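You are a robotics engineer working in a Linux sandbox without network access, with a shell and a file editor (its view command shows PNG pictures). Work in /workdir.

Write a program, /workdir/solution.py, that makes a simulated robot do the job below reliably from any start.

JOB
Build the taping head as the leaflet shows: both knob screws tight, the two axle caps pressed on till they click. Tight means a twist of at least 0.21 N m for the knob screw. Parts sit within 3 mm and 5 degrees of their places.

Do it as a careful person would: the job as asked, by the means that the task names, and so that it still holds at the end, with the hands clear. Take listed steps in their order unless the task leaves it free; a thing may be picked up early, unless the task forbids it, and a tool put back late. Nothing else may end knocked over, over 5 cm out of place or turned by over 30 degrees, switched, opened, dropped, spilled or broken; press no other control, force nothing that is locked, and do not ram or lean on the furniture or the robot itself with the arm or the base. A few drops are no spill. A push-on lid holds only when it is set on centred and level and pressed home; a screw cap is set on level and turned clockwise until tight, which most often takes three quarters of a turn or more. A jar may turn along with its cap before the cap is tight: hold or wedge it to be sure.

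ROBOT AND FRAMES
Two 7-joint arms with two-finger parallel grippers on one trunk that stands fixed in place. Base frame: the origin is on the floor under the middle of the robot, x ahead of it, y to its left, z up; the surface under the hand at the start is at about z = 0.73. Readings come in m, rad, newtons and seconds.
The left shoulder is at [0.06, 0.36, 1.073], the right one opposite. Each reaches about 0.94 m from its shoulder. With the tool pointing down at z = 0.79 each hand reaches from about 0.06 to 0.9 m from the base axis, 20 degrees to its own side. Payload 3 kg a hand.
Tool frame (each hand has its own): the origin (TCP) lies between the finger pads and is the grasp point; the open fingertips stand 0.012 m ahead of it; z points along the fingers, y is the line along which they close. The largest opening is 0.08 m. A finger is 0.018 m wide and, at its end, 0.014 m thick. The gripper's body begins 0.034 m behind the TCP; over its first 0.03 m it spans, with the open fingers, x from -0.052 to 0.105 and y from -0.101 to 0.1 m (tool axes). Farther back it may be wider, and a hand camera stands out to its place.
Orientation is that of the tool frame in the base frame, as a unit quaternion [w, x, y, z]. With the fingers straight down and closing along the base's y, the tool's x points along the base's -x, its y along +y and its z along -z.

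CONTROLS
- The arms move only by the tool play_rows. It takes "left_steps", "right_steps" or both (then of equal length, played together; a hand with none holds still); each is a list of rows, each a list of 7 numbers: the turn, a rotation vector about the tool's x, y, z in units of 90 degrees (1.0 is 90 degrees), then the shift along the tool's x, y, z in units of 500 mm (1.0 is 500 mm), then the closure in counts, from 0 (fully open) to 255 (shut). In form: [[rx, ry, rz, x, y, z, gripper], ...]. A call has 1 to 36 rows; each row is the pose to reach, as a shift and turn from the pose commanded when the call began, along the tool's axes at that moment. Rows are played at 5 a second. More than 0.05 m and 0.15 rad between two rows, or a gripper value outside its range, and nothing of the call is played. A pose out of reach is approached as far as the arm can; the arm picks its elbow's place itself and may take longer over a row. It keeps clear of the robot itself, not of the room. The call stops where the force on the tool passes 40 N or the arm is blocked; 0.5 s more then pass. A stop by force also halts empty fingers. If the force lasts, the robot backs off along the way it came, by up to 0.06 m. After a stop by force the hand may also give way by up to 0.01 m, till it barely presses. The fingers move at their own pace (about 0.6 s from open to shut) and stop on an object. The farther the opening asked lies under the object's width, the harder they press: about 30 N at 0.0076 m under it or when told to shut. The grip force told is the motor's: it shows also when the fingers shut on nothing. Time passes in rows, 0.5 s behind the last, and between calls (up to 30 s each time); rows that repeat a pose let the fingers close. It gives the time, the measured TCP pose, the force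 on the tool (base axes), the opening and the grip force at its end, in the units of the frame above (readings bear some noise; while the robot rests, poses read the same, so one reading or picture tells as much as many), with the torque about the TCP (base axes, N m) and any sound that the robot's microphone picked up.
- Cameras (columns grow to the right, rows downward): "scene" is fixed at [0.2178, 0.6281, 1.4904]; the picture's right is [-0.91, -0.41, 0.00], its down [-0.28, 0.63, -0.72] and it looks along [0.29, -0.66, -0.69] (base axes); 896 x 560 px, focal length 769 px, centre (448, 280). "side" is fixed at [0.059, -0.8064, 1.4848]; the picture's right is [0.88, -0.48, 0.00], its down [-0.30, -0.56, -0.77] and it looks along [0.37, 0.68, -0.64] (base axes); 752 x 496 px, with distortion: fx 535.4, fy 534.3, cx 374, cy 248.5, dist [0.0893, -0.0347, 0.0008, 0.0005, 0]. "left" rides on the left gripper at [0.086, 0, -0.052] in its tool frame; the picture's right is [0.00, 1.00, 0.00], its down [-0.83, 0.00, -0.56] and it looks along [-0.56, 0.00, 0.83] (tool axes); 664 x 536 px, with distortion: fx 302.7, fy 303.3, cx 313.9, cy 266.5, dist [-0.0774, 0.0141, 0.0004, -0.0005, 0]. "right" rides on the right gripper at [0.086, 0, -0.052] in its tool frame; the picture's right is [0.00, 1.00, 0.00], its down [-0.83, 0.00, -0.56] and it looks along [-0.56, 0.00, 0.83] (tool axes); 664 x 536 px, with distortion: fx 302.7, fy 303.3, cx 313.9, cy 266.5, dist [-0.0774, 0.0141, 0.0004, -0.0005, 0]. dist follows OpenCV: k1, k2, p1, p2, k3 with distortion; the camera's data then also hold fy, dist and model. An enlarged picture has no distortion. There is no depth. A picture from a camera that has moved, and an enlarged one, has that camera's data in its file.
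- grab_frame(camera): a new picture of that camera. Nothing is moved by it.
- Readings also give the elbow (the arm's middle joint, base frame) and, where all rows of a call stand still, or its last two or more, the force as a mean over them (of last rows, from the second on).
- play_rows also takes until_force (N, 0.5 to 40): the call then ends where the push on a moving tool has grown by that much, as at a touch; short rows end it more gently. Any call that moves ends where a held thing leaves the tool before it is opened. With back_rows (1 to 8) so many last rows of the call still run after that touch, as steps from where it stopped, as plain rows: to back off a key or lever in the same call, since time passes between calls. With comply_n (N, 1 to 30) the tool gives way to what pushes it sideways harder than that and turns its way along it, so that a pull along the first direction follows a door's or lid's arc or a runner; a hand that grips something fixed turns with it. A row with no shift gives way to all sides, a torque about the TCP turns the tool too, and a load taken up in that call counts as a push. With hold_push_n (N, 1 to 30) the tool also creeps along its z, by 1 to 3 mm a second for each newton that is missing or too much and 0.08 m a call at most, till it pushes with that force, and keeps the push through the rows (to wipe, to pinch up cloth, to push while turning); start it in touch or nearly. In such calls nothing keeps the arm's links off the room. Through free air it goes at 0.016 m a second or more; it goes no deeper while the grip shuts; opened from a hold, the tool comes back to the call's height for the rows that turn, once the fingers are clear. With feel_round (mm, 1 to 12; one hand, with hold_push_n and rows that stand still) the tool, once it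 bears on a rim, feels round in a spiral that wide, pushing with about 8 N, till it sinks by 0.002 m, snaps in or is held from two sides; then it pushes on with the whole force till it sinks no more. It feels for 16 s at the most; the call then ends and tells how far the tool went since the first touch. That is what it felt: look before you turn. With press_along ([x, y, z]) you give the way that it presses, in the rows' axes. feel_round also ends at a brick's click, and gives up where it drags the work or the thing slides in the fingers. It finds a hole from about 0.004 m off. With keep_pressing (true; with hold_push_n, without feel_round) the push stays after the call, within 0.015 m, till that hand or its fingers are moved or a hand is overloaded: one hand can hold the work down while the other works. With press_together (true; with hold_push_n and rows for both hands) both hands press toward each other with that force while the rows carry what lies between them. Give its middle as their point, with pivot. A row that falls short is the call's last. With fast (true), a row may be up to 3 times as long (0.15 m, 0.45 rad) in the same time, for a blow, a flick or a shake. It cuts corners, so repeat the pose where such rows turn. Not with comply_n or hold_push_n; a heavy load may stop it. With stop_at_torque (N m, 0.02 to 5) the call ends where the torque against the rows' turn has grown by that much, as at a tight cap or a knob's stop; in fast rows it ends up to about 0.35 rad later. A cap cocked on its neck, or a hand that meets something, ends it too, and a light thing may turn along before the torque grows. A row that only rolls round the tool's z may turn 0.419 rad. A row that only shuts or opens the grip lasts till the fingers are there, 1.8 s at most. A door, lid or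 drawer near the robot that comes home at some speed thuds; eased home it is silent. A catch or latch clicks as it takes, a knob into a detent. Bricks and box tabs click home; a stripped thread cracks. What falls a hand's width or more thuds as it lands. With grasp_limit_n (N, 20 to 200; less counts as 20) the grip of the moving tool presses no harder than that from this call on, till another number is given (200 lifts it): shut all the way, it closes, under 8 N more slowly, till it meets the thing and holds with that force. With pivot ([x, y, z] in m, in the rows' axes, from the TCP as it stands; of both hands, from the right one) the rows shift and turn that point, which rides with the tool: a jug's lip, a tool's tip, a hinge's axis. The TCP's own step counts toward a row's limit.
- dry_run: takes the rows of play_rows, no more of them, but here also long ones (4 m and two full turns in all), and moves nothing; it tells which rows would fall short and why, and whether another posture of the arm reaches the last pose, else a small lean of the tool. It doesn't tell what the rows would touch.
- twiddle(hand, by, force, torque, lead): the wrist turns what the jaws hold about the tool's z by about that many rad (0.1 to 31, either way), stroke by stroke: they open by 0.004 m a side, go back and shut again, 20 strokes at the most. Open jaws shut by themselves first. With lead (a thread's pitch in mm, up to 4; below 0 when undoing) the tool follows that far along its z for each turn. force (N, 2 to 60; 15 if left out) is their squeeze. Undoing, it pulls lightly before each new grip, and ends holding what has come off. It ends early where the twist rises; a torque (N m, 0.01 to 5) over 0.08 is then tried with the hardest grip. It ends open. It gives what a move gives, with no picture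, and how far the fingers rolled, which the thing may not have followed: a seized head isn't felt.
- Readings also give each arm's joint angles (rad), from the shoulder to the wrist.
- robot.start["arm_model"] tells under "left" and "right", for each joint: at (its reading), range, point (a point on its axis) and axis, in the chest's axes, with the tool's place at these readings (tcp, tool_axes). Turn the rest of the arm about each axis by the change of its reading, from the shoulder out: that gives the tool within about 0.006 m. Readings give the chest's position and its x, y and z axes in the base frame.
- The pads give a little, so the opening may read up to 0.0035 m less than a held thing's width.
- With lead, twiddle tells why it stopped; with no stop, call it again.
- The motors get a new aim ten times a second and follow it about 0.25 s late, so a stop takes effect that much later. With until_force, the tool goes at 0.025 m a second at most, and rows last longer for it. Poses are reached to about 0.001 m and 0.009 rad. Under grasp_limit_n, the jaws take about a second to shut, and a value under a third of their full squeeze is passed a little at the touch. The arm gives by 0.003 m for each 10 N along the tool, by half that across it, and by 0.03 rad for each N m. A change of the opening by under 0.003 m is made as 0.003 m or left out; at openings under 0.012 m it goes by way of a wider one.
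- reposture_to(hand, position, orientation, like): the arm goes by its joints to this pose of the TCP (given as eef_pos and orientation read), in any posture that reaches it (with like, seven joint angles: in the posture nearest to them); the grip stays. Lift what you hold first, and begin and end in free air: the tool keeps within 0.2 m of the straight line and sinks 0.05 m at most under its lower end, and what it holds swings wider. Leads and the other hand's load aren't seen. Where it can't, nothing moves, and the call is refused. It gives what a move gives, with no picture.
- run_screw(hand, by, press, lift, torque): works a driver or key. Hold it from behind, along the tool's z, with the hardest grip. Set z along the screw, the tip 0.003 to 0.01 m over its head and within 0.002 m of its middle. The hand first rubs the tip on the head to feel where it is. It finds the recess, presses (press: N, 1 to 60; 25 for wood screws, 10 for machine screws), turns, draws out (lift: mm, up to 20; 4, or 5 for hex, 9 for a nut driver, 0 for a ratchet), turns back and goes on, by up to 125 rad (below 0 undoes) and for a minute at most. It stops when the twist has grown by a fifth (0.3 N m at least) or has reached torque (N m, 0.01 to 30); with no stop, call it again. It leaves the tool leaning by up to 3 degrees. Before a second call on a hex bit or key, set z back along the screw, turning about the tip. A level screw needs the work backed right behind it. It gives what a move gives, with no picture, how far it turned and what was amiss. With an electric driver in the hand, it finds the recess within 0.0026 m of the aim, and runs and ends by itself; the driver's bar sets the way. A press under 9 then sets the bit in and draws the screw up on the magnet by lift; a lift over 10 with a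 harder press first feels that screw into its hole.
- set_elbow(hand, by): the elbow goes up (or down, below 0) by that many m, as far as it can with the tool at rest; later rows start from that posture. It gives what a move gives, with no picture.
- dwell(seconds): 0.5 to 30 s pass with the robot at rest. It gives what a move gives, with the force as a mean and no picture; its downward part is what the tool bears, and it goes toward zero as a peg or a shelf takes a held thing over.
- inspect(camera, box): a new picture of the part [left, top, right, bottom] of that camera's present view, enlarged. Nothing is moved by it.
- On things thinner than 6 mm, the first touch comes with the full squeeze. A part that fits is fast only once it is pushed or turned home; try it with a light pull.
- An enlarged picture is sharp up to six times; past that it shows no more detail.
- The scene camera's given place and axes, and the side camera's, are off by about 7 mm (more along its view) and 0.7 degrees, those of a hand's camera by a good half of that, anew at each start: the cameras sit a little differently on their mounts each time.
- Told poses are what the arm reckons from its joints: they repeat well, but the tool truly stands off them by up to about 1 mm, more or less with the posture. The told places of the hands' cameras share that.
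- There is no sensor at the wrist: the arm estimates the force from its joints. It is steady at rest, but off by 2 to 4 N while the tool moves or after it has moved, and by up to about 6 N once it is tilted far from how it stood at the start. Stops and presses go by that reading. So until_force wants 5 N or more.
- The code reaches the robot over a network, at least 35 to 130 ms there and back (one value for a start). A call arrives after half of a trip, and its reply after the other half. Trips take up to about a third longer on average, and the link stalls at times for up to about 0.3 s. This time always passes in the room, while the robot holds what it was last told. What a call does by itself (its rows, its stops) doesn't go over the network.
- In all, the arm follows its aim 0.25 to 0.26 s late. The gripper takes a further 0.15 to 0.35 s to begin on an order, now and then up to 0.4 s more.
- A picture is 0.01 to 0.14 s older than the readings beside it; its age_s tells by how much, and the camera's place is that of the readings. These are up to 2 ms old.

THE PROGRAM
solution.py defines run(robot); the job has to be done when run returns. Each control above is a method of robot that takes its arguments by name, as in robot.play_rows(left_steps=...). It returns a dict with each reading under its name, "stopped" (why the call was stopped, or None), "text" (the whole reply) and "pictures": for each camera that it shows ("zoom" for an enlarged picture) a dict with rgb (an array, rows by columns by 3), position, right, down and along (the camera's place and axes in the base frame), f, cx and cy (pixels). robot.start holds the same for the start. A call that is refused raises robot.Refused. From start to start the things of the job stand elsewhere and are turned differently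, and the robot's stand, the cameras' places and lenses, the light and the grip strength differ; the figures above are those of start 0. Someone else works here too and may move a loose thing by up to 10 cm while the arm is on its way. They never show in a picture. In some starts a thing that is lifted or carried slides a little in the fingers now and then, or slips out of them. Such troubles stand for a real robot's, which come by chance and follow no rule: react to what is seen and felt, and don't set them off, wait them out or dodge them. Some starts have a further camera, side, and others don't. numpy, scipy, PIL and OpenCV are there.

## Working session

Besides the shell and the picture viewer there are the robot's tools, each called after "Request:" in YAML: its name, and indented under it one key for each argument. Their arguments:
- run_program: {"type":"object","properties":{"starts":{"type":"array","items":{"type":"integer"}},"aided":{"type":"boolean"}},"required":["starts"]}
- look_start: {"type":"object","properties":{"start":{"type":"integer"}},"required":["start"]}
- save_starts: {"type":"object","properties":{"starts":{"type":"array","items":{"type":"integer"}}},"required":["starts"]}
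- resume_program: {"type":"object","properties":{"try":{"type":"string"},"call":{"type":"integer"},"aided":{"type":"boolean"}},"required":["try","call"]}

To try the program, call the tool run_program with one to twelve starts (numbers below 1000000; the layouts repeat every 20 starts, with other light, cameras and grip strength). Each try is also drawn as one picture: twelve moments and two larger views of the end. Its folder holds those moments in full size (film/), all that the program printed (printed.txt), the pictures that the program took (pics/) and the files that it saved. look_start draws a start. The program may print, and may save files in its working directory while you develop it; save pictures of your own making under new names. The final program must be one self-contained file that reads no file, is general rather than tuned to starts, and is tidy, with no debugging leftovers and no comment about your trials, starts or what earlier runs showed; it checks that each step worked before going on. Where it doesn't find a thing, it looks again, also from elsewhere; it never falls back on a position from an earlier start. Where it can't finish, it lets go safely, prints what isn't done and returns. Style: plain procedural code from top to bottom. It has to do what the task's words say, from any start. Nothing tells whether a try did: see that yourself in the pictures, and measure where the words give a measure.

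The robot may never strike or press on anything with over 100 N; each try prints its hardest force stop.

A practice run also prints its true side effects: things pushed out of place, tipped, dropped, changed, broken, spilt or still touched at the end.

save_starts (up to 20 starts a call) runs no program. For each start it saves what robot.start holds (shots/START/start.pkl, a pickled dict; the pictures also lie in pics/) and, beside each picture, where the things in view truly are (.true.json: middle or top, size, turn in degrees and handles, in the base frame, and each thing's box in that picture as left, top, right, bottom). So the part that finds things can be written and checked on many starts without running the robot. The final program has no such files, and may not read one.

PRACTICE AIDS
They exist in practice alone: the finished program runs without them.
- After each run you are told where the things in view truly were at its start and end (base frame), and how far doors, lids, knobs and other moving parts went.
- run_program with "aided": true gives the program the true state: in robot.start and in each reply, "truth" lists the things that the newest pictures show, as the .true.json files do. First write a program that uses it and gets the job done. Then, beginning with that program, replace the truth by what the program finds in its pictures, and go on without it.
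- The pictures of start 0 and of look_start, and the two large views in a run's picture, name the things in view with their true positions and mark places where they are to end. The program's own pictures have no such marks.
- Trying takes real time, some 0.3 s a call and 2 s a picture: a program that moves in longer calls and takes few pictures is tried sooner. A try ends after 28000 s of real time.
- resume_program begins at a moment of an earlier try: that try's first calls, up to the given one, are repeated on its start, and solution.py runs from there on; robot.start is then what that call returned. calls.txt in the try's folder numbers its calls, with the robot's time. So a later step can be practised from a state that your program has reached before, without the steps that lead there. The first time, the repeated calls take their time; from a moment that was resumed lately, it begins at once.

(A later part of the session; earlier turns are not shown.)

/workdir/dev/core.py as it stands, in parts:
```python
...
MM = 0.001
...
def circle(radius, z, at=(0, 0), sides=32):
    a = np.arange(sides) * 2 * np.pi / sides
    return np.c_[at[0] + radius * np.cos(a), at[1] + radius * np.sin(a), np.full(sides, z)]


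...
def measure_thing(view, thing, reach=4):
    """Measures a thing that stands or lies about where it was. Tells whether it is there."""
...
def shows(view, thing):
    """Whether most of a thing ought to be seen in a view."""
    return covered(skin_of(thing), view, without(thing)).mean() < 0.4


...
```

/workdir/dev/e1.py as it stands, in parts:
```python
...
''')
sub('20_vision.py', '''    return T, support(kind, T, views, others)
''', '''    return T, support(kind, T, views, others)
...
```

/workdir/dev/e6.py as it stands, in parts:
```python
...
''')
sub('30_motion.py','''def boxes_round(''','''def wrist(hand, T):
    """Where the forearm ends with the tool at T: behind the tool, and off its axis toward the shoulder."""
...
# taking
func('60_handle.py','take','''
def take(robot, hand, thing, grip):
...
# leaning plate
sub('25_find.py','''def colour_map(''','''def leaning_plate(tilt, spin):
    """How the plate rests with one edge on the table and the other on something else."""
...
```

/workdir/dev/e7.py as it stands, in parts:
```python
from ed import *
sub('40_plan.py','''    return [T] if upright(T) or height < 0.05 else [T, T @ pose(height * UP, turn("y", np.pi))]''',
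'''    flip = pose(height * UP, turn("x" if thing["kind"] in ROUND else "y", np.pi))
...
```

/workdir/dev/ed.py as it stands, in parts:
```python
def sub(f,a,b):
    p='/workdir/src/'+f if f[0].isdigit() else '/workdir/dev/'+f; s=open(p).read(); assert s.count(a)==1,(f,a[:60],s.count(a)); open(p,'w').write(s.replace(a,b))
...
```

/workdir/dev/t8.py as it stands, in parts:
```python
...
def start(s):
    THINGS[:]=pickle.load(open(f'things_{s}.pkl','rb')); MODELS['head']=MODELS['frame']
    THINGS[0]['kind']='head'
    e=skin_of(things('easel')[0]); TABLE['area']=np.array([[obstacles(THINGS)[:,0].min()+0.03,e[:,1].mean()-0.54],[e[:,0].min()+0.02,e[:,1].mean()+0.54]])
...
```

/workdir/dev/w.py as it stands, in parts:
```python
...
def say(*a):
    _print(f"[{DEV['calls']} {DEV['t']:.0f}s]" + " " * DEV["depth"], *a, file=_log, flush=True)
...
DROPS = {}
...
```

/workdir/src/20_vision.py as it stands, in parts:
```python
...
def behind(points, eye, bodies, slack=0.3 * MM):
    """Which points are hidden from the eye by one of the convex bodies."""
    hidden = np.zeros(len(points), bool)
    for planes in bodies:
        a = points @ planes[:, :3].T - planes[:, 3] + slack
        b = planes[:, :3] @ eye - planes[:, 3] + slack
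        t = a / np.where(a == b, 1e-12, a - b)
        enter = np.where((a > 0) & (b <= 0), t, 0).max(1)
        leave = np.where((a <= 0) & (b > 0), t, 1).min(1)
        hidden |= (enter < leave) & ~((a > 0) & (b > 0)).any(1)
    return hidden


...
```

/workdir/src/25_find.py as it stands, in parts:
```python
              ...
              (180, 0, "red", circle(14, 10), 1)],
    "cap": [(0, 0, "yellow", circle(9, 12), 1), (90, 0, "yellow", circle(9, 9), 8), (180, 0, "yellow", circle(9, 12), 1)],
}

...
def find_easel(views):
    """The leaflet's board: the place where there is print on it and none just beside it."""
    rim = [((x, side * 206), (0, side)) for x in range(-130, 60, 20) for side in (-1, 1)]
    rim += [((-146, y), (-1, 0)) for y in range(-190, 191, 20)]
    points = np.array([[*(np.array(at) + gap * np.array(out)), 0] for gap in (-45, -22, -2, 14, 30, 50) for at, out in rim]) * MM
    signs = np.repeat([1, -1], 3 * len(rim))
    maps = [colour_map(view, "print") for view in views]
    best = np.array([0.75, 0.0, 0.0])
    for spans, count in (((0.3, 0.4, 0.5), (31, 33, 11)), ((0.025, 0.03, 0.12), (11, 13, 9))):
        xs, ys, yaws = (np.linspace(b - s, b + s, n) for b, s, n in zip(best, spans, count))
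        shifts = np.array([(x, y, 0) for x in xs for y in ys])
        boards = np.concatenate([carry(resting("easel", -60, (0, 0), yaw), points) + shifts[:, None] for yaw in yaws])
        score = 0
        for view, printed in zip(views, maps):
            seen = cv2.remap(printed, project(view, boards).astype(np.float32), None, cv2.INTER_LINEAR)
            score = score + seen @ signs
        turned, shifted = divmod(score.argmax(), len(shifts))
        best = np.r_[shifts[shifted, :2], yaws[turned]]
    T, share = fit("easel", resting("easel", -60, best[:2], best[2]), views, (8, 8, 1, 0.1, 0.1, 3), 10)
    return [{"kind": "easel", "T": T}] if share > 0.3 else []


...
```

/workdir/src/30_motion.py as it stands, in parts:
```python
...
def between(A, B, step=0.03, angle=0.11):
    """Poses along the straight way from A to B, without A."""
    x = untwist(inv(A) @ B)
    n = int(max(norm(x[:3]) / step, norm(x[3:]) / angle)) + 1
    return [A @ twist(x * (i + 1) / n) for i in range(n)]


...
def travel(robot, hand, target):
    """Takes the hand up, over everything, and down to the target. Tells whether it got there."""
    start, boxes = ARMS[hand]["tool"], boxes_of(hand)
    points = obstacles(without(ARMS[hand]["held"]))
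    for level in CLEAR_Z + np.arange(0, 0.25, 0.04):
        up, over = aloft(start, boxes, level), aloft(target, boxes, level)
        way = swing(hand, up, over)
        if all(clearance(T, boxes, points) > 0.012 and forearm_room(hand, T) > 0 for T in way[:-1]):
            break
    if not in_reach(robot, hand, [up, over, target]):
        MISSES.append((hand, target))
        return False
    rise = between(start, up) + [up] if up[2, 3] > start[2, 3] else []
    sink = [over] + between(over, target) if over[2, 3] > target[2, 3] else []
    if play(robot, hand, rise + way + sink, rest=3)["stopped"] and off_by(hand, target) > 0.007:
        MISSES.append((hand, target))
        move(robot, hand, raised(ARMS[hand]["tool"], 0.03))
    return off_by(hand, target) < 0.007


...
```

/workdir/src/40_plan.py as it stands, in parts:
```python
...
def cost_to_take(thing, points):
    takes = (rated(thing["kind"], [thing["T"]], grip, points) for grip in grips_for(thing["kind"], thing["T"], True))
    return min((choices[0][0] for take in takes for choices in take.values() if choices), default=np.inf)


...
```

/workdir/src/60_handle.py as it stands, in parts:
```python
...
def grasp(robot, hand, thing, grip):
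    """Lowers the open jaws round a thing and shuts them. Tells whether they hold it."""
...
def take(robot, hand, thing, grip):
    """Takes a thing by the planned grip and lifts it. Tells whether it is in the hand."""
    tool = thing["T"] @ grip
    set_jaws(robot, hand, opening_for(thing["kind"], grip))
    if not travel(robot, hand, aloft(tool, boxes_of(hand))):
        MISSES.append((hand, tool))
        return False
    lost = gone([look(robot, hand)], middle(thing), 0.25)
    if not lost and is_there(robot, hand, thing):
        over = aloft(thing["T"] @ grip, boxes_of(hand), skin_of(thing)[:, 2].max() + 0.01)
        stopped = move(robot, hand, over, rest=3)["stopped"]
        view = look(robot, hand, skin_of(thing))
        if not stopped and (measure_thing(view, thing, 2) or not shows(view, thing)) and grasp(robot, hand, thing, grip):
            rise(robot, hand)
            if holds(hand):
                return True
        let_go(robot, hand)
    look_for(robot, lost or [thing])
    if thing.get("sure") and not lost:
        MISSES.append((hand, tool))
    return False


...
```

```bash
cd /workdir/dev; cat > e.py <<'E'
from ed import *
sub('25_find.py','''    "cap": [(0, 0, "yellow", circle(9, 12), 1), (90, 0, "yellow", circle(9, 9), 8), (180, 0, "yellow", circle(9, 12), 1)],''',
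'''    "cap": [(0, 0, "yellow", circle(9, 12), 1), (90, 0, "yellow", circle(9, 9), 8),
            (180, 0, "yellow", circle(9, 12), 1)],''')
sub('25_find.py','''    points = np.array([[*(np.array(at) + gap * np.array(out)), 0] for gap in (-45, -22, -2, 14, 30, 50) for at, out in rim]) * MM
''','''    gaps = (-45, -22, -2, 14, 30, 50)
    points = np.array([(x + gap * dx, y + gap * dy, 0) for gap in gaps for (x, y), (dx, dy) in rim]) * MM
''')
sub('60_handle.py','''        if not stopped and (measure_thing(view, thing, 2) or not shows(view, thing)) and grasp(robot, hand, thing, grip):
''','''        in_place = measure_thing(view, thing, 2) or not shows(view, thing)
        if in_place and not stopped and grasp(robot, hand, thing, grip):
''')
sub('20_vision.py','''        enter = np.where((a > 0) & (b <= 0), t, 0).max(1)
        leave = np.where((a <= 0) & (b > 0), t, 1).min(1)
        hidden |= (enter < leave) &''','''        enters = np.where((a > 0) & (b <= 0), t, 0).max(1)
        leaves = np.where((a <= 0) & (b > 0), t, 1).min(1)
        hidden |= (enters < leaves) &''')
sub('30_motion.py','''    rise = between(start, up)''','''    climb = between(start, up)''')
sub('30_motion.py','''rise + way + sink''','''climb + way + sink''')
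sub('40_plan.py','''    return min((choices[0][0] for take in takes for choices in take.values() if choices), default=np.inf)''','''    return min((choices[0][0] for by_hand in takes for choices in by_hand.values() if choices), default=np.inf)''')
E
python e.py; cat >> w.py <<'E'
LATE_DROPS = 0
_su3 = set_up
def set_up(robot):
    if LATE_DROPS:
        g = np.random.default_rng(int(robot.start["pictures"]["left"]["rgb"].sum()) % 100000)
        steps = set((8 + g.choice(7, LATE_DROPS, replace=False)).tolist()) | {int(g.choice([4, 5])), int(g.choice([12, 14]))}
        for i in steps: DROPS[i] = float(round(g.uniform(0.3, 1.0), 2)) if g.random() < 0.7 else (float(g.choice([0, 0, 15, -15])), round(g.uniform(0.03, 0.13), 3))
        say("DROPS", DROPS)
    _su3(robot)
E
python build.py w.py 'MAX_CALLS=1700; LATE_DROPS=2'
```

```text
(no output)
```

Request:
run_program:
  starts: [136,137,138,139,140,141,143,144,146,150,157,159]
  aided: true

```text
start 136: the program ran to its end; ended at 677 s after 446 calls; force stops 0; side effects: head guide0 on the floor; picture: runs/034_start136/film.png
truly, at the start (base frame, m): head frame middle [0.545, -0.09, 0.778], turned -79.0 degrees; spacer sleeve middle [0.336, -0.141, 0.764], turned 8.0 degrees; spacer sleeve middle [0.569, 0.163, 0.764], turned 103.0 degrees; guide roller middle [0.35, -0.027, 0.763], turned -100.0 degrees; guide roller middle [0.408, 0.058, 0.763], turned 149.0 degrees; guide roller middle [0.422, 0.196, 0.763], turned 118.0 degrees; wiper roller middle [0.565, 0.263, 0.763], turned -52.0 degrees; press roller middle [0.489, 0.185, 0.758], turned 179.0 degrees; flanged bush middle [0.411, -0.009, 0.739], turned 144.0 degrees; flanged bush middle [0.461, 0.12, 0.739], turned -106.0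 degrees; tape chute middle [0.483, 0.33, 0.763], turned -111.0 degrees; cover plate middle [0.42, -0.467, 0.746], turned 89.0 degrees; knob screw middle [0.402, -0.104, 0.74], turned -124.0 degrees; knob screw middle [0.682, -0.385, 0.74], turned -22.0 degrees; axle cap middle [0.361, -0.278, 0.738], turned 96.0 degrees; axle cap middle [0.411, -0.179, 0.738], turned -33.0 degrees
truly, at the end (base frame, m): head frame middle [0.544, -0.092, 0.778], turned -78.0 degrees; spacer sleeve middle [0.336, -0.141, 0.764], turned 8.0 degrees; spacer sleeve middle [0.569, 0.163, 0.764], turned 103.0 degrees; guide roller middle [0.282, -0.091, 0.012], turned -142.0 degrees; guide roller middle [0.567, 0.003, 0.776], turned 159.0 degrees; guide roller middle [0.585, -0.071, 0.776], turned 107.0 degrees; wiper roller middle [0.565, 0.263, 0.763], turned -52.0 degrees; press roller middle [0.563, -0.132, 0.777], turned 158.0 degrees; flanged bush middle [0.562, -0.133, 0.752], turned 42.0 degrees; flanged bush middle [0.562, -0.133, 0.801], turned -112.0 degrees; tape chute middle [0.483, 0.33, 0.763], turned -111.0 degrees; cover plate middle [0.42, -0.467, 0.746], turned 89.0 degrees; knob screw middle [0.371, -0.116, 0.74], turned -106.0 degrees; knob screw middle [0.682, -0.385, 0.74], turned -22.0 degrees; axle cap middle [0.361, -0.278, 0.738], turned 96.0 degrees; axle cap middle [0.411, -0.179, 0.738], turned -33.0 degrees
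Stopped: the guide roller was not found again.
Not fitted: guide roller, wiper roller, tape chute, spacer sleeve, spacer sleeve, cover plate, knob screw, knob screw, axle cap, axle cap

start 137: the program ran to its end; ended at 1429 s after 819 calls; force stops 1, the hardest at 40 N; side effects: none; picture: runs/034_start137/film.png
truly, at the start (base frame, m): head frame middle [0.41, -0.109, 0.778], turned -85.0 degrees; spacer sleeve middle [0.544, -0.155, 0.764], turned 12.0 degrees; spacer sleeve middle [0.504, 0.151, 0.764], turned 2.0 degrees; guide roller middle [0.247, -0.037, 0.763], turned -151.0 degrees; guide roller middle [0.32, 0.32, 0.763], turned -142.0 degrees; guide roller middle [0.263, 0.061, 0.763], turned -73.0 degrees; wiper roller middle [0.549, 0.095, 0.763], turned 50.0 degrees; press roller middle [0.463, 0.224, 0.758], turned -26.0 degrees; flanged bush middle [0.453, 0.099, 0.739], turned -143.0 degrees; flanged bush middle [0.378, 0.166, 0.739], turned -109.0 degrees; tape chute middle [0.253, -0.197, 0.763], turned -127.0 degrees; cover plate middle [0.324, -0.45, 0.746], turned 112.0 degrees; knob screw middle [0.544, -0.435, 0.74], turned 155.0 degrees; knob screw middle [0.452, -0.257, 0.74], turned 163.0 degrees; axle cap middle [0.252, -0.123, 0.738], turned 87.0 degrees; axle cap middle [0.533, -0.085, 0.738], turned 65.0 degrees
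truly, at the end (base frame, m): head frame middle [0.41, -0.109, 0.778], turned -85.0 degrees; spacer sleeve middle [0.466, -0.203, 0.777], turned 56.0 degrees; spacer sleeve middle [0.354, -0.016, 0.777], turned -1.0 degrees; guide roller middle [0.444, -0.018, 0.776], turned 163.0 degrees; guide roller middle [0.399, -0.054, 0.776], turned 101.0 degrees; guide roller middle [0.452, -0.094, 0.776], turned -109.0 degrees; wiper roller middle [0.38, -0.204, 0.776], turned 97.0 degrees; press roller middle [0.423, -0.152, 0.777], turned -29.0 degrees; flanged bush middle [0.424, -0.152, 0.752], turned 155.0 degrees; flanged bush middle [0.423, -0.152, 0.801], turned -142.0 degrees; tape chute middle [0.366, -0.111, 0.776], turned -85.0 degrees; cover plate middle [0.41, -0.11, 0.826], turned -85.0 degrees; knob screw middle [0.466, -0.203, 0.821], turned -68.0 degrees; knob screw middle [0.354, -0.016, 0.821], turned 37.0 degrees; axle cap middle [0.38, -0.204, 0.825], turned 52.0 degrees; axle cap middle [0.424, -0.152, 0.825], turned -2.0 degrees

start 138: the program ran to its end; ended at 914 s after 566 calls; force stops 0; side effects: none; picture: runs/034_start138/film.png
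truly, at the start (base frame, m): head frame middle [0.521, 0.011, 0.778], turned 179.0 degrees; spacer sleeve middle [0.655, 0.215, 0.764], turned -77.0 degrees; spacer sleeve middle [0.497, 0.221, 0.764], turned 78.0 degrees; guide roller middle [0.518, 0.394, 0.763], turned -115.0 degrees; guide roller middle [0.488, 0.142, 0.763], turned 0.0 degrees; guide roller middle [0.341, 0.187, 0.763], turned 168.0 degrees; wiper roller middle [0.618, 0.354, 0.763], turned -123.0 degrees; press roller middle [0.44, 0.506, 0.758], turned -63.0 degrees; flanged bush middle [0.403, 0.238, 0.739], turned -68.0 degrees; flanged bush middle [0.498, 0.313, 0.739], turned -89.0 degrees; tape chute middle [0.555, 0.304, 0.763], turned 116.0 degrees; cover plate middle [0.404, -0.249, 0.746], turned -89.0 degrees; knob screw middle [0.675, -0.196, 0.74], turned 38.0 degrees; knob screw middle [0.512, -0.129, 0.74], turned 158.0 degrees; axle cap middle [0.344, -0.084, 0.738], turned 22.0 degrees; axle cap middle [0.721, -0.136, 0.738], turned -95.0 degrees
truly, at the end (base frame, m): head frame middle [0.521, 0.011, 0.778], turned 179.0 degrees; spacer sleeve middle [0.422, -0.036, 0.777], turned -155.0 degrees; spacer sleeve middle [0.62, 0.058, 0.777], turned 70.0 degrees; guide roller middle [0.577, 0.016, 0.776], turned 129.0 degrees; guide roller middle [0.609, -0.032, 0.776], turned 9.0 degrees; guide roller middle [0.533, -0.034, 0.776], turned 155.0 degrees; wiper roller middle [0.43, 0.05, 0.776], turned -134.0 degrees; press roller middle [0.477, 0.001, 0.777], turned -136.0 degrees; flanged bush middle [0.477, 0.001, 0.752], turned -146.0 degrees; flanged bush middle [0.477, 0.001, 0.801], turned -52.0 degrees; tape chute middle [0.524, 0.056, 0.776], turned 180.0 degrees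; cover plate middle [0.521, 0.011, 0.826], turned 179.0 degrees; knob screw middle [0.514, -0.073, 0.74], turned 107.0 degrees; knob screw middle [0.62, 0.058, 0.821], turned 177.0 degrees; axle cap middle [0.344, -0.084, 0.738], turned 22.0 degrees; axle cap middle [0.721, -0.136, 0.738], turned -95.0 degrees
Stopped: no way was found to take the knob screw to its place.
Not fitted: knob screw, axle cap, axle cap

start 139: the program ran to its end; ended at 1299 s after 765 calls; force stops 0; side effects: none; picture: runs/034_start139/film.png
truly, at the start (base frame, m): head frame middle [0.457, -0.054, 0.778], turned -90.0 degrees; spacer sleeve middle [0.452, 0.277, 0.764], turned -85.0 degrees; spacer sleeve middle [0.304, 0.318, 0.764], turned 37.0 degrees; guide roller middle [0.362, 0.102, 0.763], turned -158.0 degrees; guide roller middle [0.485, 0.214, 0.763], turned 87.0 degrees; guide roller middle [0.513, 0.114, 0.763], turned 48.0 degrees; wiper roller middle [0.599, 0.248, 0.763], turned 113.0 degrees; press roller middle [0.525, 0.323, 0.758], turned -132.0 degrees; flanged bush middle [0.603, -0.022, 0.739], turned 28.0 degrees; flanged bush middle [0.379, 0.252, 0.739], turned -86.0 degrees; tape chute middle [0.685, 0.151, 0.763], turned 129.0 degrees; cover plate middle [0.352, -0.35, 0.746], turned -99.0 degrees; knob screw middle [0.563, -0.24, 0.74], turned 134.0 degrees; knob screw middle [0.485, -0.413, 0.74], turned -177.0 degrees; axle cap middle [0.586, -0.133, 0.738], turned 157.0 degrees; axle cap middle [0.334, -0.16, 0.738], turned 70.0 degrees
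truly, at the end (base frame, m): head frame middle [0.456, -0.054, 0.778], turned -90.0 degrees; spacer sleeve middle [0.408, 0.043, 0.777], turned -90.0 degrees; spacer sleeve middle [0.504, -0.152, 0.777], turned -84.0 degrees; guide roller middle [0.45, 0.001, 0.776], turned 163.0 degrees; guide roller middle [0.498, 0.034, 0.776], turned 70.0 degrees; guide roller middle [0.5, -0.042, 0.776], turned 84.0 degrees; wiper roller middle [0.418, -0.146, 0.776], turned 83.0 degrees; press roller middle [0.465, -0.098, 0.777], turned -135.0 degrees; flanged bush middle [0.466, -0.098, 0.752], turned -65.0 degrees; flanged bush middle [0.466, -0.099, 0.801], turned -138.0 degrees; tape chute middle [0.412, -0.053, 0.776], turned -90.0 degrees; cover plate middle [0.456, -0.055, 0.826], turned -90.0 degrees; knob screw middle [0.504, -0.152, 0.821], turned 89.0 degrees; knob screw middle [0.407, 0.043, 0.821], turned -39.0 degrees; axle cap middle [0.466, -0.098, 0.825], turned 102.0 degrees; axle cap middle [0.418, -0.146, 0.825], turned 94.0 degrees

start 140: the program ran to its end; ended at 1398 s after 798 calls; force stops 0; side effects: none; picture: runs/034_start140/film.png
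truly, at the start (base frame, m): head frame middle [0.445, -0.009, 0.778], turned -85.0 degrees; spacer sleeve middle [0.491, 0.192, 0.764], turned -99.0 degrees; spacer sleeve middle [0.689, 0.316, 0.764], turned 137.0 degrees; guide roller middle [0.421, 0.236, 0.763], turned 148.0 degrees; guide roller middle [0.336, -0.032, 0.763], turned -83.0 degrees; guide roller middle [0.335, 0.174, 0.763], turned 112.0 degrees; wiper roller middle [0.649, 0.198, 0.763], turned -75.0 degrees; press roller middle [0.58, 0.057, 0.758], turned -97.0 degrees; flanged bush middle [0.321, -0.161, 0.739], turned 178.0 degrees; flanged bush middle [0.415, 0.152, 0.739], turned -76.0 degrees; tape chute middle [0.466, 0.263, 0.763], turned -85.0 degrees; cover plate middle [0.455, -0.455, 0.746], turned -92.0 degrees; knob screw middle [0.648, -0.327, 0.74], turned -102.0 degrees; knob screw middle [0.575, -0.257, 0.74], turned 71.0 degrees; axle cap middle [0.512, -0.185, 0.738], turned 26.0 degrees; axle cap middle [0.583, -0.485, 0.738], turned -34.0 degrees
truly, at the end (base frame, m): head frame middle [0.444, -0.009, 0.778], turned -85.0 degrees; spacer sleeve middle [0.387, 0.084, 0.777], turned -113.0 degrees; spacer sleeve middle [0.5, -0.103, 0.777], turned 90.0 degrees; guide roller middle [0.478, 0.082, 0.776], turned 72.0 degrees; guide roller middle [0.487, 0.006, 0.776], turned 67.0 degrees; guide roller middle [0.433, 0.046, 0.776], turned 78.0 degrees; wiper roller middle [0.414, -0.104, 0.776], turned -104.0 degrees; press roller middle [0.458, -0.052, 0.777], turned -53.0 degrees; flanged bush middle [0.458, -0.052, 0.752], turned -178.0 degrees; flanged bush middle [0.458, -0.052, 0.801], turned -19.0 degrees; tape chute middle [0.4, -0.011, 0.776], turned -85.0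 degrees; cover plate middle [0.444, -0.009, 0.826], turned -85.0 degrees; knob screw middle [0.5, -0.102, 0.821], turned -113.0 degrees; knob screw middle [0.387, 0.084, 0.821], turned 162.0 degrees; axle cap middle [0.414, -0.104, 0.825], turned 34.0 degrees; axle cap middle [0.458, -0.052, 0.825], turned -26.0 degrees

start 141: the program ran to its end; ended at 1990 s after 1027 calls; force stops 0; side effects: none; picture: runs/034_start141/film.png
truly, at the start (base frame, m): head frame middle [0.442, -0.011, 0.778], turned 91.0 degrees; spacer sleeve middle [0.423, 0.381, 0.764], turned -168.0 degrees; spacer sleeve middle [0.567, 0.071, 0.764], turned 18.0 degrees; guide roller middle [0.554, 0.25, 0.763], turned 62.0 degrees; guide roller middle [0.603, -0.039, 0.763], turned -14.0 degrees; guide roller middle [0.703, 0.214, 0.763], turned 39.0 degrees; wiper roller middle [0.454, 0.325, 0.763], turned -173.0 degrees; press roller middle [0.478, 0.174, 0.758], turned 20.0 degrees; flanged bush middle [0.337, 0.025, 0.739], turned 26.0 degrees; flanged bush middle [0.367, 0.151, 0.739], turned -102.0 degrees; tape chute middle [0.348, 0.257, 0.763], turned 26.0 degrees; cover plate middle [0.376, -0.314, 0.746], turned -92.0 degrees; knob screw middle [0.542, -0.243, 0.74], turned -42.0 degrees; knob screw middle [0.575, -0.201, 0.74], turned -151.0 degrees; axle cap middle [0.599, 0.014, 0.738], turned 147.0 degrees; axle cap middle [0.461, -0.163, 0.738], turned -30.0 degrees
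truly, at the end (base frame, m): head frame middle [0.439, -0.01, 0.778], turned 90.0 degrees; spacer sleeve middle [0.486, -0.109, 0.777], turned 135.0 degrees; spacer sleeve middle [0.392, 0.089, 0.777], turned 69.0 degrees; guide roller middle [0.396, -0.098, 0.776], turned 24.0 degrees; guide roller middle [0.444, -0.067, 0.776], turned -90.0 degrees; guide roller middle [0.395, -0.022, 0.776], turned 61.0 degrees; wiper roller middle [0.478, 0.082, 0.776], turned 154.0 degrees; press roller middle [0.429, 0.034, 0.777], turned -1.0 degrees; flanged bush middle [0.429, 0.034, 0.752], turned -46.0 degrees; flanged bush middle [0.429, 0.034, 0.801], turned -53.0 degrees; tape chute middle [0.483, -0.012, 0.776], turned 90.0 degrees; cover plate middle [0.439, -0.01, 0.826], turned 89.0 degrees; knob screw middle [0.392, 0.088, 0.821], turned 22.0 degrees; knob screw middle [0.486, -0.109, 0.821], turned -136.0 degrees; axle cap middle [0.429, 0.034, 0.825], turned 65.0 degrees; axle cap middle [0.478, 0.081, 0.825], turned -70.0 degrees

start 143: the program ran to its end; ended at 882 s after 557 calls; force stops 0; side effects: none; picture: runs/034_start143/film.png
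truly, at the start (base frame, m): head frame middle [0.65, -0.05, 0.778], turned -90.0 degrees; spacer sleeve middle [0.782, 0.264, 0.764], turned -68.0 degrees; spacer sleeve middle [0.728, 0.175, 0.764], turned 151.0 degrees; guide roller middle [0.639, 0.257, 0.763], turned 127.0 degrees; guide roller middle [0.534, 0.052, 0.763], turned -9.0 degrees; guide roller middle [0.581, 0.185, 0.763], turned -4.0 degrees; wiper roller middle [0.576, 0.109, 0.763], turned -162.0 degrees; press roller middle [0.553, 0.272, 0.758], turned -41.0 degrees; flanged bush middle [0.711, 0.392, 0.739], turned 153.0 degrees; flanged bush middle [0.63, 0.207, 0.739], turned -94.0 degrees; tape chute middle [0.68, 0.105, 0.763], turned 10.0 degrees; cover plate middle [0.601, -0.327, 0.746], turned -90.0 degrees; knob screw middle [0.537, -0.046, 0.74], turned 179.0 degrees; knob screw middle [0.745, -0.118, 0.74], turned -90.0 degrees; axle cap middle [0.829, -0.217, 0.738], turned -50.0 degrees; axle cap middle [0.502, -0.315, 0.738], turned -44.0 degrees
truly, at the end (base frame, m): head frame middle [0.648, -0.049, 0.778], turned -91.0 degrees; spacer sleeve middle [0.782, 0.264, 0.764], turned -68.0 degrees; spacer sleeve middle [0.522, 0.243, 0.741], turned 30.0 degrees; guide roller middle [0.643, 0.006, 0.776], turned 129.0 degrees; guide roller middle [0.692, -0.038, 0.776], turned 47.0 degrees; guide roller middle [0.691, 0.038, 0.776], turned -20.0 degrees; wiper roller middle [0.608, -0.141, 0.776], turned -175.0 degrees; press roller middle [0.658, -0.093, 0.777], turned -161.0 degrees; flanged bush middle [0.658, -0.094, 0.752], turned 124.0 degrees; flanged bush middle [0.658, -0.093, 0.801], turned 178.0 degrees; tape chute middle [0.695, 0.082, 0.763], turned -11.0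 degrees; cover plate middle [0.601, -0.327, 0.746], turned -90.0 degrees; knob screw middle [0.537, -0.042, 0.74], turned 141.0 degrees; knob screw middle [0.517, -0.65, 0.74], turned -160.0 degrees; axle cap middle [0.829, -0.217, 0.738], turned -50.0 degrees; axle cap middle [0.502, -0.315, 0.738], turned -44.0 degrees
Stopped: no way was found to take the tape chute to its place.
Not fitted: tape chute, spacer sleeve, spacer sleeve, cover plate, knob screw, knob screw, axle cap, axle cap

start 144: the program ran to its end; ended at 1897 s after 1140 calls; force stops 1, the hardest at 40 N; side effects: none; picture: runs/034_start144/film.png
truly, at the start (base frame, m): head frame middle [0.585, -0.044, 0.778], turned 82.0 degrees; spacer sleeve middle [0.529, 0.116, 0.764], turned 45.0 degrees; spacer sleeve middle [0.397, 0.321, 0.764], turned 113.0 degrees; guide roller middle [0.372, 0.223, 0.763], turned 67.0 degrees; guide roller middle [0.443, -0.155, 0.763], turned -118.0 degrees; guide roller middle [0.527, 0.185, 0.763], turned -168.0 degrees; wiper roller middle [0.608, 0.298, 0.763], turned 139.0 degrees; press roller middle [0.615, 0.217, 0.758], turned -106.0 degrees; flanged bush middle [0.461, 0.155, 0.739], turned -25.0 degrees; flanged bush middle [0.377, 0.108, 0.739], turned -78.0 degrees; tape chute middle [0.453, -0.022, 0.763], turned -51.0 degrees; cover plate middle [0.441, -0.349, 0.746], turned -89.0 degrees; knob screw middle [0.387, -0.168, 0.74], turned 58.0 degrees; knob screw middle [0.673, -0.372, 0.74], turned -39.0 degrees; axle cap middle [0.428, 0.052, 0.738], turned -136.0 degrees; axle cap middle [0.379, -0.056, 0.738], turned -148.0 degrees
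truly, at the end (base frame, m): head frame middle [0.584, -0.044, 0.778], turned 82.0 degrees; spacer sleeve middle [0.618, -0.147, 0.777], turned 35.0 degrees; spacer sleeve middle [0.551, 0.059, 0.777], turned 94.0 degrees; guide roller middle [0.582, -0.1, 0.776], turned 44.0 degrees; guide roller middle [0.53, -0.125, 0.776], turned -122.0 degrees; guide roller middle [0.539, -0.05, 0.776], turned 169.0 degrees; wiper roller middle [0.634, 0.042, 0.776], turned -174.0 degrees; press roller middle [0.58, 0.001, 0.777], turned -145.0 degrees; flanged bush middle [0.58, 0.001, 0.752], turned 27.0 degrees; flanged bush middle [0.58, 0.001, 0.801], turned -19.0 degrees; tape chute middle [0.627, -0.053, 0.776], turned 82.0 degrees; cover plate middle [0.584, -0.044, 0.826], turned 82.0 degrees; knob screw middle [0.618, -0.148, 0.821], turned 162.0 degrees; knob screw middle [0.55, 0.06, 0.821], turned 18.0 degrees; axle cap middle [0.58, 0.001, 0.825], turned -177.0 degrees; axle cap middle [0.634, 0.042, 0.825], turned 13.0 degrees

start 146: the program ran to its end; ended at 1383 s after 824 calls; force stops 1, the hardest at 40 N; side effects: none; picture: runs/034_start146/film.png
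truly, at the start (base frame, m): head frame middle [0.408, -0.049, 0.778], turned -90.0 degrees; spacer sleeve middle [0.565, -0.075, 0.764], turned -133.0 degrees; spacer sleeve middle [0.426, 0.397, 0.764], turned -134.0 degrees; guide roller middle [0.509, 0.227, 0.763], turned -2.0 degrees; guide roller middle [0.551, 0.212, 0.763], turned -93.0 degrees; guide roller middle [0.258, -0.03, 0.763], turned 103.0 degrees; wiper roller middle [0.402, 0.127, 0.763], turned 178.0 degrees; press roller middle [0.292, -0.095, 0.758], turned 174.0 degrees; flanged bush middle [0.46, 0.108, 0.739], turned 127.0 degrees; flanged bush middle [0.356, 0.239, 0.739], turned -128.0 degrees; tape chute middle [0.32, 0.127, 0.763], turned -147.0 degrees; cover plate middle [0.287, -0.312, 0.746], turned -90.0 degrees; knob screw middle [0.469, -0.443, 0.74], turned 26.0 degrees; knob screw middle [0.439, -0.191, 0.74], turned -165.0 degrees; axle cap middle [0.224, -0.167, 0.738], turned -47.0 degrees; axle cap middle [0.557, 0.0, 0.738], turned 114.0 degrees
truly, at the end (base frame, m): head frame middle [0.408, -0.049, 0.778], turned -90.0 degrees; spacer sleeve middle [0.359, 0.049, 0.777], turned 35.0 degrees; spacer sleeve middle [0.455, -0.147, 0.777], turned 151.0 degrees; guide roller middle [0.449, 0.039, 0.776], turned -43.0 degrees; guide roller middle [0.452, -0.037, 0.776], turned -146.0 degrees; guide roller middle [0.402, 0.007, 0.776], turned 150.0 degrees; wiper roller middle [0.37, -0.141, 0.776], turned 143.0 degrees; press roller middle [0.418, -0.093, 0.777], turned 102.0 degrees; flanged bush middle [0.418, -0.093, 0.752], turned 115.0 degrees; flanged bush middle [0.418, -0.093, 0.801], turned -158.0 degrees; tape chute middle [0.363, -0.048, 0.776], turned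 -90.0 degrees; cover plate middle [0.407, -0.049, 0.826], turned -90.0 degrees; knob screw middle [0.456, -0.147, 0.821], turned -116.0 degrees; knob screw middle [0.359, 0.049, 0.821], turned 149.0 degrees; axle cap middle [0.37, -0.141, 0.825], turned -21.0 degrees; axle cap middle [0.418, -0.093, 0.825], turned 41.0 degrees

start 150: the program ran to its end; ended at 1574 s after 908 calls; force stops 1, the hardest at 40 N; side effects: none; picture: runs/034_start150/film.png
truly, at the start (base frame, m): head frame middle [0.423, -0.146, 0.778], turned -85.0 degrees; spacer sleeve middle [0.378, 0.161, 0.764], turned 172.0 degrees; spacer sleeve middle [0.514, 0.077, 0.764], turned 46.0 degrees; guide roller middle [0.44, 0.031, 0.763], turned 13.0 degrees; guide roller middle [0.577, -0.003, 0.763], turned 96.0 degrees; guide roller middle [0.316, 0.173, 0.763], turned 40.0 degrees; wiper roller middle [0.372, 0.027, 0.763], turned -32.0 degrees; press roller middle [0.47, 0.158, 0.758], turned 115.0 degrees; flanged bush middle [0.279, -0.158, 0.739], turned -159.0 degrees; flanged bush middle [0.312, 0.014, 0.739], turned -56.0 degrees; tape chute middle [0.496, 0.239, 0.763], turned -143.0 degrees; cover plate middle [0.347, -0.42, 0.746], turned -90.0 degrees; knob screw middle [0.551, -0.212, 0.74], turned -158.0 degrees; knob screw middle [0.488, -0.336, 0.74], turned 124.0 degrees; axle cap middle [0.615, -0.441, 0.738], turned -12.0 degrees; axle cap middle [0.603, -0.38, 0.738], turned -36.0 degrees
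truly, at the end (base frame, m): head frame middle [0.422, -0.147, 0.778], turned -85.0 degrees; spacer sleeve middle [0.478, -0.241, 0.777], turned 160.0 degrees; spacer sleeve middle [0.366, -0.053, 0.777], turned 26.0 degrees; guide roller middle [0.412, -0.092, 0.776], turned 171.0 degrees; guide roller middle [0.457, -0.056, 0.776], turned 137.0 degrees; guide roller middle [0.465, -0.131, 0.776], turned 33.0 degrees; wiper roller middle [0.392, -0.241, 0.776], turned -56.0 degrees; press roller middle [0.437, -0.19, 0.777], turned 95.0 degrees; flanged bush middle [0.436, -0.19, 0.752], turned -142.0 degrees; flanged bush middle [0.436, -0.19, 0.801], turned -142.0 degrees; tape chute middle [0.378, -0.148, 0.776], turned -85.0 degrees; cover plate middle [0.422, -0.147, 0.826], turned -85.0 degrees; knob screw middle [0.366, -0.053, 0.821], turned 49.0 degrees; knob screw middle [0.478, -0.241, 0.821], turned -9.0 degrees; axle cap middle [0.436, -0.19, 0.825], turned 31.0 degrees; axle cap middle [0.392, -0.242, 0.825], turned -36.0 degrees

start 157: the program ran to its end; ended at 1306 s after 737 calls; force stops 0; side effects: none; picture: runs/034_start157/film.png
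truly, at the start (base frame, m): head frame middle [0.41, -0.109, 0.778], turned -85.0 degrees; spacer sleeve middle [0.544, -0.155, 0.764], turned 12.0 degrees; spacer sleeve middle [0.504, 0.151, 0.764], turned 2.0 degrees; guide roller middle [0.247, -0.037, 0.763], turned -151.0 degrees; guide roller middle [0.32, 0.32, 0.763], turned -142.0 degrees; guide roller middle [0.263, 0.061, 0.763], turned -73.0 degrees; wiper roller middle [0.549, 0.095, 0.763], turned 50.0 degrees; press roller middle [0.463, 0.224, 0.758], turned -26.0 degrees; flanged bush middle [0.453, 0.099, 0.739], turned -143.0 degrees; flanged bush middle [0.378, 0.166, 0.739], turned -109.0 degrees; tape chute middle [0.253, -0.197, 0.763], turned -127.0 degrees; cover plate middle [0.324, -0.45, 0.746], turned 112.0 degrees; knob screw middle [0.544, -0.435, 0.74], turned 155.0 degrees; knob screw middle [0.452, -0.257, 0.74], turned 163.0 degrees; axle cap middle [0.252, -0.123, 0.738], turned 87.0 degrees; axle cap middle [0.533, -0.085, 0.738], turned 65.0 degrees
truly, at the end (base frame, m): head frame middle [0.409, -0.109, 0.778], turned -85.0 degrees; spacer sleeve middle [0.465, -0.202, 0.777], turned 86.0 degrees; spacer sleeve middle [0.353, -0.016, 0.777], turned 2.0 degrees; guide roller middle [0.443, -0.018, 0.776], turned 164.0 degrees; guide roller middle [0.452, -0.094, 0.776], turned -108.0 degrees; wiper roller middle [0.379, -0.205, 0.776], turned -24.0 degrees; press roller middle [0.423, -0.153, 0.777], turned -28.0 degrees; flanged bush middle [0.423, -0.153, 0.752], turned -116.0 degrees; flanged bush middle [0.423, -0.153, 0.801], turned -139.0 degrees; tape chute middle [0.364, -0.112, 0.776], turned -85.0 degrees; cover plate middle [0.408, -0.109, 0.826], turned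 -85.0 degrees; knob screw middle [0.465, -0.203, 0.821], turned -30.0 degrees; knob screw middle [0.352, -0.016, 0.821], turned 29.0 degrees; axle cap middle [0.379, -0.204, 0.825], turned 53.0 degrees; axle cap middle [0.423, -0.152, 0.825], turned -164.0 degrees; screw rack middle [0.465, -0.39, 0.745], turned -90.0 degrees

start 159: the program ran to its end; ended at 2058 s after 858 calls; force stops 0; side effects: none; picture: runs/034_start159/film.png
truly, at the start (base frame, m): head frame middle [0.457, -0.054, 0.778], turned -90.0 degrees; spacer sleeve middle [0.452, 0.277, 0.764], turned -85.0 degrees; spacer sleeve middle [0.304, 0.318, 0.764], turned 37.0 degrees; guide roller middle [0.362, 0.102, 0.763], turned -158.0 degrees; guide roller middle [0.485, 0.214, 0.763], turned 87.0 degrees; guide roller middle [0.513, 0.114, 0.763], turned 48.0 degrees; wiper roller middle [0.599, 0.248, 0.763], turned 113.0 degrees; press roller middle [0.525, 0.323, 0.758], turned -132.0 degrees; flanged bush middle [0.603, -0.022, 0.739], turned 28.0 degrees; flanged bush middle [0.379, 0.252, 0.739], turned -86.0 degrees; tape chute middle [0.685, 0.151, 0.763], turned 129.0 degrees; cover plate middle [0.352, -0.35, 0.746], turned -99.0 degrees; knob screw middle [0.563, -0.24, 0.74], turned 134.0 degrees; knob screw middle [0.485, -0.413, 0.74], turned -177.0 degrees; axle cap middle [0.586, -0.133, 0.738], turned 157.0 degrees; axle cap middle [0.334, -0.16, 0.738], turned 70.0 degrees
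truly, at the end (base frame, m): head frame middle [0.453, -0.055, 0.778], turned -91.0 degrees; spacer sleeve middle [0.407, 0.044, 0.777], turned -115.0 degrees; spacer sleeve middle [0.499, -0.154, 0.777], turned -80.0 degrees; guide roller middle [0.498, -0.044, 0.776], turned -168.0 degrees; guide roller middle [0.449, 0.002, 0.776], turned 155.0 degrees; guide roller middle [0.497, 0.032, 0.776], turned 42.0 degrees; wiper roller middle [0.413, -0.146, 0.776], turned 71.0 degrees; press roller middle [0.462, -0.099, 0.777], turned -136.0 degrees; flanged bush middle [0.462, -0.099, 0.752], turned -60.0 degrees; flanged bush middle [0.462, -0.099, 0.801], turned -141.0 degrees; tape chute middle [0.409, -0.052, 0.776], turned -91.0 degrees; cover plate middle [0.453, -0.055, 0.826], turned -91.0 degrees; knob screw middle [0.407, 0.044, 0.821], turned 149.0 degrees; knob screw middle [0.499, -0.154, 0.821], turned 127.0 degrees; axle cap middle [0.662, 0.38, 0.738], turned 132.0 degrees; axle cap middle [0.334, -0.16, 0.738], turned 70.0 degrees
Stopped: the knob screw does not go home.
Not fitted: knob screw, axle cap, axle cap
```

```bash
cd /workdir/runs; head -1 034_start159/log.txt; awk '/===== step 12/{p=1} p' 034_start159/log.txt | grep -vE "fit (gone|measure|grip)|truly" | tail -42 | sed 's/the commanded pose.*got//' | cut -c1-330
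```

```text
[0 0s] DROPS {5: (-15.0, 0.036), 11: (0.0, 0.046), 12: 0.9, 13: (0.0, 0.094)}
[804 1564s]  < grasp = True cpu0.0
[805 1568s] < take = True cpu0.4
[805 1568s] > put  right head@[ 0.455 -0.054  0.788] ([0.098  0.048  0.0774]y0t0.0)
[814 1575s]  < line_up = [ 0.5033 -0.1515  0.8078]y70t0.1 cpu0.9
[814 1575s]  residual [ 0.4  0.2 21.4]
[815 1577s]  play_rows {'until_force': 10} | stopped in row 9 (right hand): the force on the tool changed by as much as was asked;  | F [-0.8, -0.9, -1.2] M [-0.07, -0.12, -0.17] gap 0.0267 z 0.8495
[815 1577s]  lowered True [0.2 0.4 2.2]
[815 1577s] < put = [ 0.5033 -0.1515  0.8078]y70t0.1 cpu0.9
[816 1640s]  twiddle {'hand': 'right', 'by': 31, 'torque': 0.34, 'lead': 1.25} | fingers rolled: 18.151 / strokes: 7 | F [-1.1, -0.6, -0.3] M [-0.17, -0.25, -0.15] gap 0.0418 z 0.8468
[817 1700s]  twiddle {'hand': 'right', 'by': 31, 'torque': 0.34, 'lead': 1.25} | fingers rolled: 12.235 / strokes: 6 / stopped: the twist at the wrist rose to the torque asked for | F [-2.5, -2.1, 0.2] M [0.02, -0.32, -0.22] gap 0.0412 z 0.8448
[818 1725s]  twiddle {'hand': 'right', 'by': 2, 'torque': 0.34, 'lead': 1.25} | fingers rolled: 2.007 / strokes: 3 | F [-0.9, -2.1, -2.1] M [0.05, -0.28, -0.18] gap 0.0412 z 0.8453
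[819 1743s]  twiddle {'hand': 'right', 'by': 2, 'torque': 0.34, 'lead': 1.25} | fingers rolled: 2.007 / strokes: 2 | F [-0.9, -0.7, 0.2] M [-0.05, -0.1, -0.21] gap 0.0415 z 0.8459
[820 1767s]  twiddle {'hand': 'right', 'by': 2, 'torque': 0.34, 'lead': 1.25} | fingers rolled: 2.007 / strokes: 2 | F [-1.5, -1.6, -0.7] M [0.02, -0.12, -0.36] gap 0.0415 z 0.8457
[821 1791s]  twiddle {'hand': 'right', 'by': 2, 'torque': 0.34, 'lead': 1.25} | fingers rolled: 2.007 / strokes: 2 | F [-0.8, -0.4, -0.5] M [-0.11, -0.12, -0.24] gap 0.0412 z 0.8462
[822 1814s]  twiddle {'hand': 'right', 'by': 2, 'torque': 0.34, 'lead': 1.25} | fingers rolled: 2.007 / strokes: 2 | F [-0.9, -0.7, -0.2] M [0.0, -0.16, -0.21] gap 0.0412 z 0.8468
[823 1839s]  twiddle {'hand': 'right', 'by': 2, 'torque': 0.34, 'lead': 1.25} | fingers rolled: 2.007 / strokes: 3 | F [-0.9, -0.8, 0.5] M [-0.09, -0.15, -0.3] gap 0.0415 z 0.8474
[827 1842s]   fit seated screw share 0.98 n99 d[ 0.1 -0.1  0.1] r[-0. -0.  0.]
[827 1842s]  < gap_over = 0.00011770246600406598 cpu0.4
[830 1851s]   play_rows {'until_force': 10} |  | F [-1.7, -1.4, -0.4] M [-0.13, -0.06, -0.32] gap 0.0384 z 0.8435
[831 1852s]  < grasp = True cpu0.0
[832 1888s]  twiddle {'hand': 'right', 'by': 31, 'torque': 0.34, 'lead': 1.25} | fingers rolled: 3.787 / strokes: 5 / stopped: the twist at the wrist rose to the torque asked for | F [-1.7, -1.4, 0.6] M [0.12, -0.01, -0.26] gap 0.0412 z 0.8446
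[833 1897s]  twiddle {'hand': 'right', 'by': 2, 'torque': 0.34, 'lead': 1.25} | fingers rolled: 2.007 / strokes: 2 | F [-0.6, -2.1, 0.6] M [0.13, -0.05, -0.3] gap 0.0412 z 0.8446
[834 1922s]  twiddle {'hand': 'right', 'by': 2, 'torque': 0.34, 'lead': 1.25} | fingers rolled: 2.007 / strokes: 2 | F [-1.2, 0.0, -1.0] M [-0.13, -0.04, -0.18] gap 0.0415 z 0.8444
[835 1945s]  twiddle {'hand': 'right', 'by': 2, 'torque': 0.34, 'lead': 1.25} | fingers rolled: 2.007 / strokes: 3 | F [0.3, -1.9, -0.1] M [0.15, 0.08, -0.24] gap 0.0418 z 0.8446
[836 1969s]  twiddle {'hand': 'right', 'by': 2, 'torque': 0.34, 'lead': 1.25} | fingers rolled: 2.007 / strokes: 3 | F [-1.7, -0.7, -0.1] M [-0.14, -0.25, -0.18] gap 0.0415 z 0.8447
[837 1992s]  twiddle {'hand': 'right', 'by': 2, 'torque': 0.34, 'lead': 1.25} | fingers rolled: 2.007 / strokes: 3 | F [-2.4, -0.3, -1.2] M [-0.17, -0.29, -0.32] gap 0.0412 z 0.8453
[838 2018s]  twiddle {'hand': 'right', 'by': 2, 'torque': 0.34, 'lead': 1.25} | fingers rolled: 2.007 / strokes: 3 | F [-1.2, -0.8, -0.1] M [0.03, -0.01, -0.23] gap 0.0406 z 0.8458
[839 2035s]  twiddle {'hand': 'right', 'by': 2, 'torque': 0.34, 'lead': 1.25} | fingers rolled: 2.007 / strokes: 2 | F [-1.0, -1.4, 0.0] M [0.04, -0.27, -0.17] gap 0.0415 z 0.8464
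[843 2038s]   fit seated screw share 1.00 n88 d[ 0.1 -0.1 -0.1] r[ 0.1 -0.1  0. ]
[843 2038s]  < gap_over = -6.950842729658291e-05 cpu0.5
[845 2042s]   play_rows {} | right hand out of reach, approached as far as the arm can: row 6 (row 6: joint 2, 7 at its end (1 is at the shoulder); short by 0.003 m and 0.122 rad) | F [-0.6, -0.6, 0.5] M [-0.12, -0.04, -0.29] gap 0.0387 z 0.876
[846 2043s]   play_rows {'until_force': 10} | right hand out of reach, approached as far as the arm can: row 2 (row 2: joint 2, 7 at its end (1 is at the shoulder); short by 0.001 m and 0.052 rad) | F [-0.4, -0.8, 0.0] M [-0.04, -0.11, -0.39] gap 0.0387 z 0.8758
[846 2043s]  < grasp = False cpu0.0
[850 2045s]   fit seated screw share 0.98 n86 d[ 0.1 -0.1 -0.3] r[ 0. -0. -0.]
[850 2045s]  < gap_over = -0.00031805111011595777 cpu0.4
[852 2047s]   play_rows {} | right hand out of reach, approached as far as the arm can: row 1 (row 1: joint 2, 7 at its end (1 is at the shoulder); short by 0.001 m and 0.105 rad) | F [-0.9, -1.4, -0.5] M [-0.11, -0.08, -0.33] gap 0.0387 z 0.8787
[853 2048s]   play_rows {'until_force': 10} | right hand out of reach, approached as far as the arm can: row 2 (row 2: joint 7 at its end (1 is at the shoulder); short by 0.001 m and 0.052 rad) | F [-0.8, -1.3, -0.5] M [-0.11, -0.08, -0.34] gap 0.0387 z 0.8787
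[853 2048s]  < grasp = False cpu0.0
[856 2050s] dry right right hand would fall short: row 2, 3, 4, 5, 6, 7 (row 2: joint 2, 7 at its end (1 is at the shoulder); short by 0.012 m and 0.105 rad; another posture of the a
[856 2050s] travel FAILED right [ 0.34 -0.66  1.04]y0t0.0 at [ 0.4954 -0.1569  0.8723]y-143t0.8
[858 2058s] reposture_to {'hand': 'right', 'position': [0.34, -0.66, 1.04], 'orientation': [0, 0, 1, 0]} |  | F [-1.4, -1.7, -1.2] M [0.07, -0.21, -0.25] gap 0.0387 z 1.0408
[858 2058s] end
```

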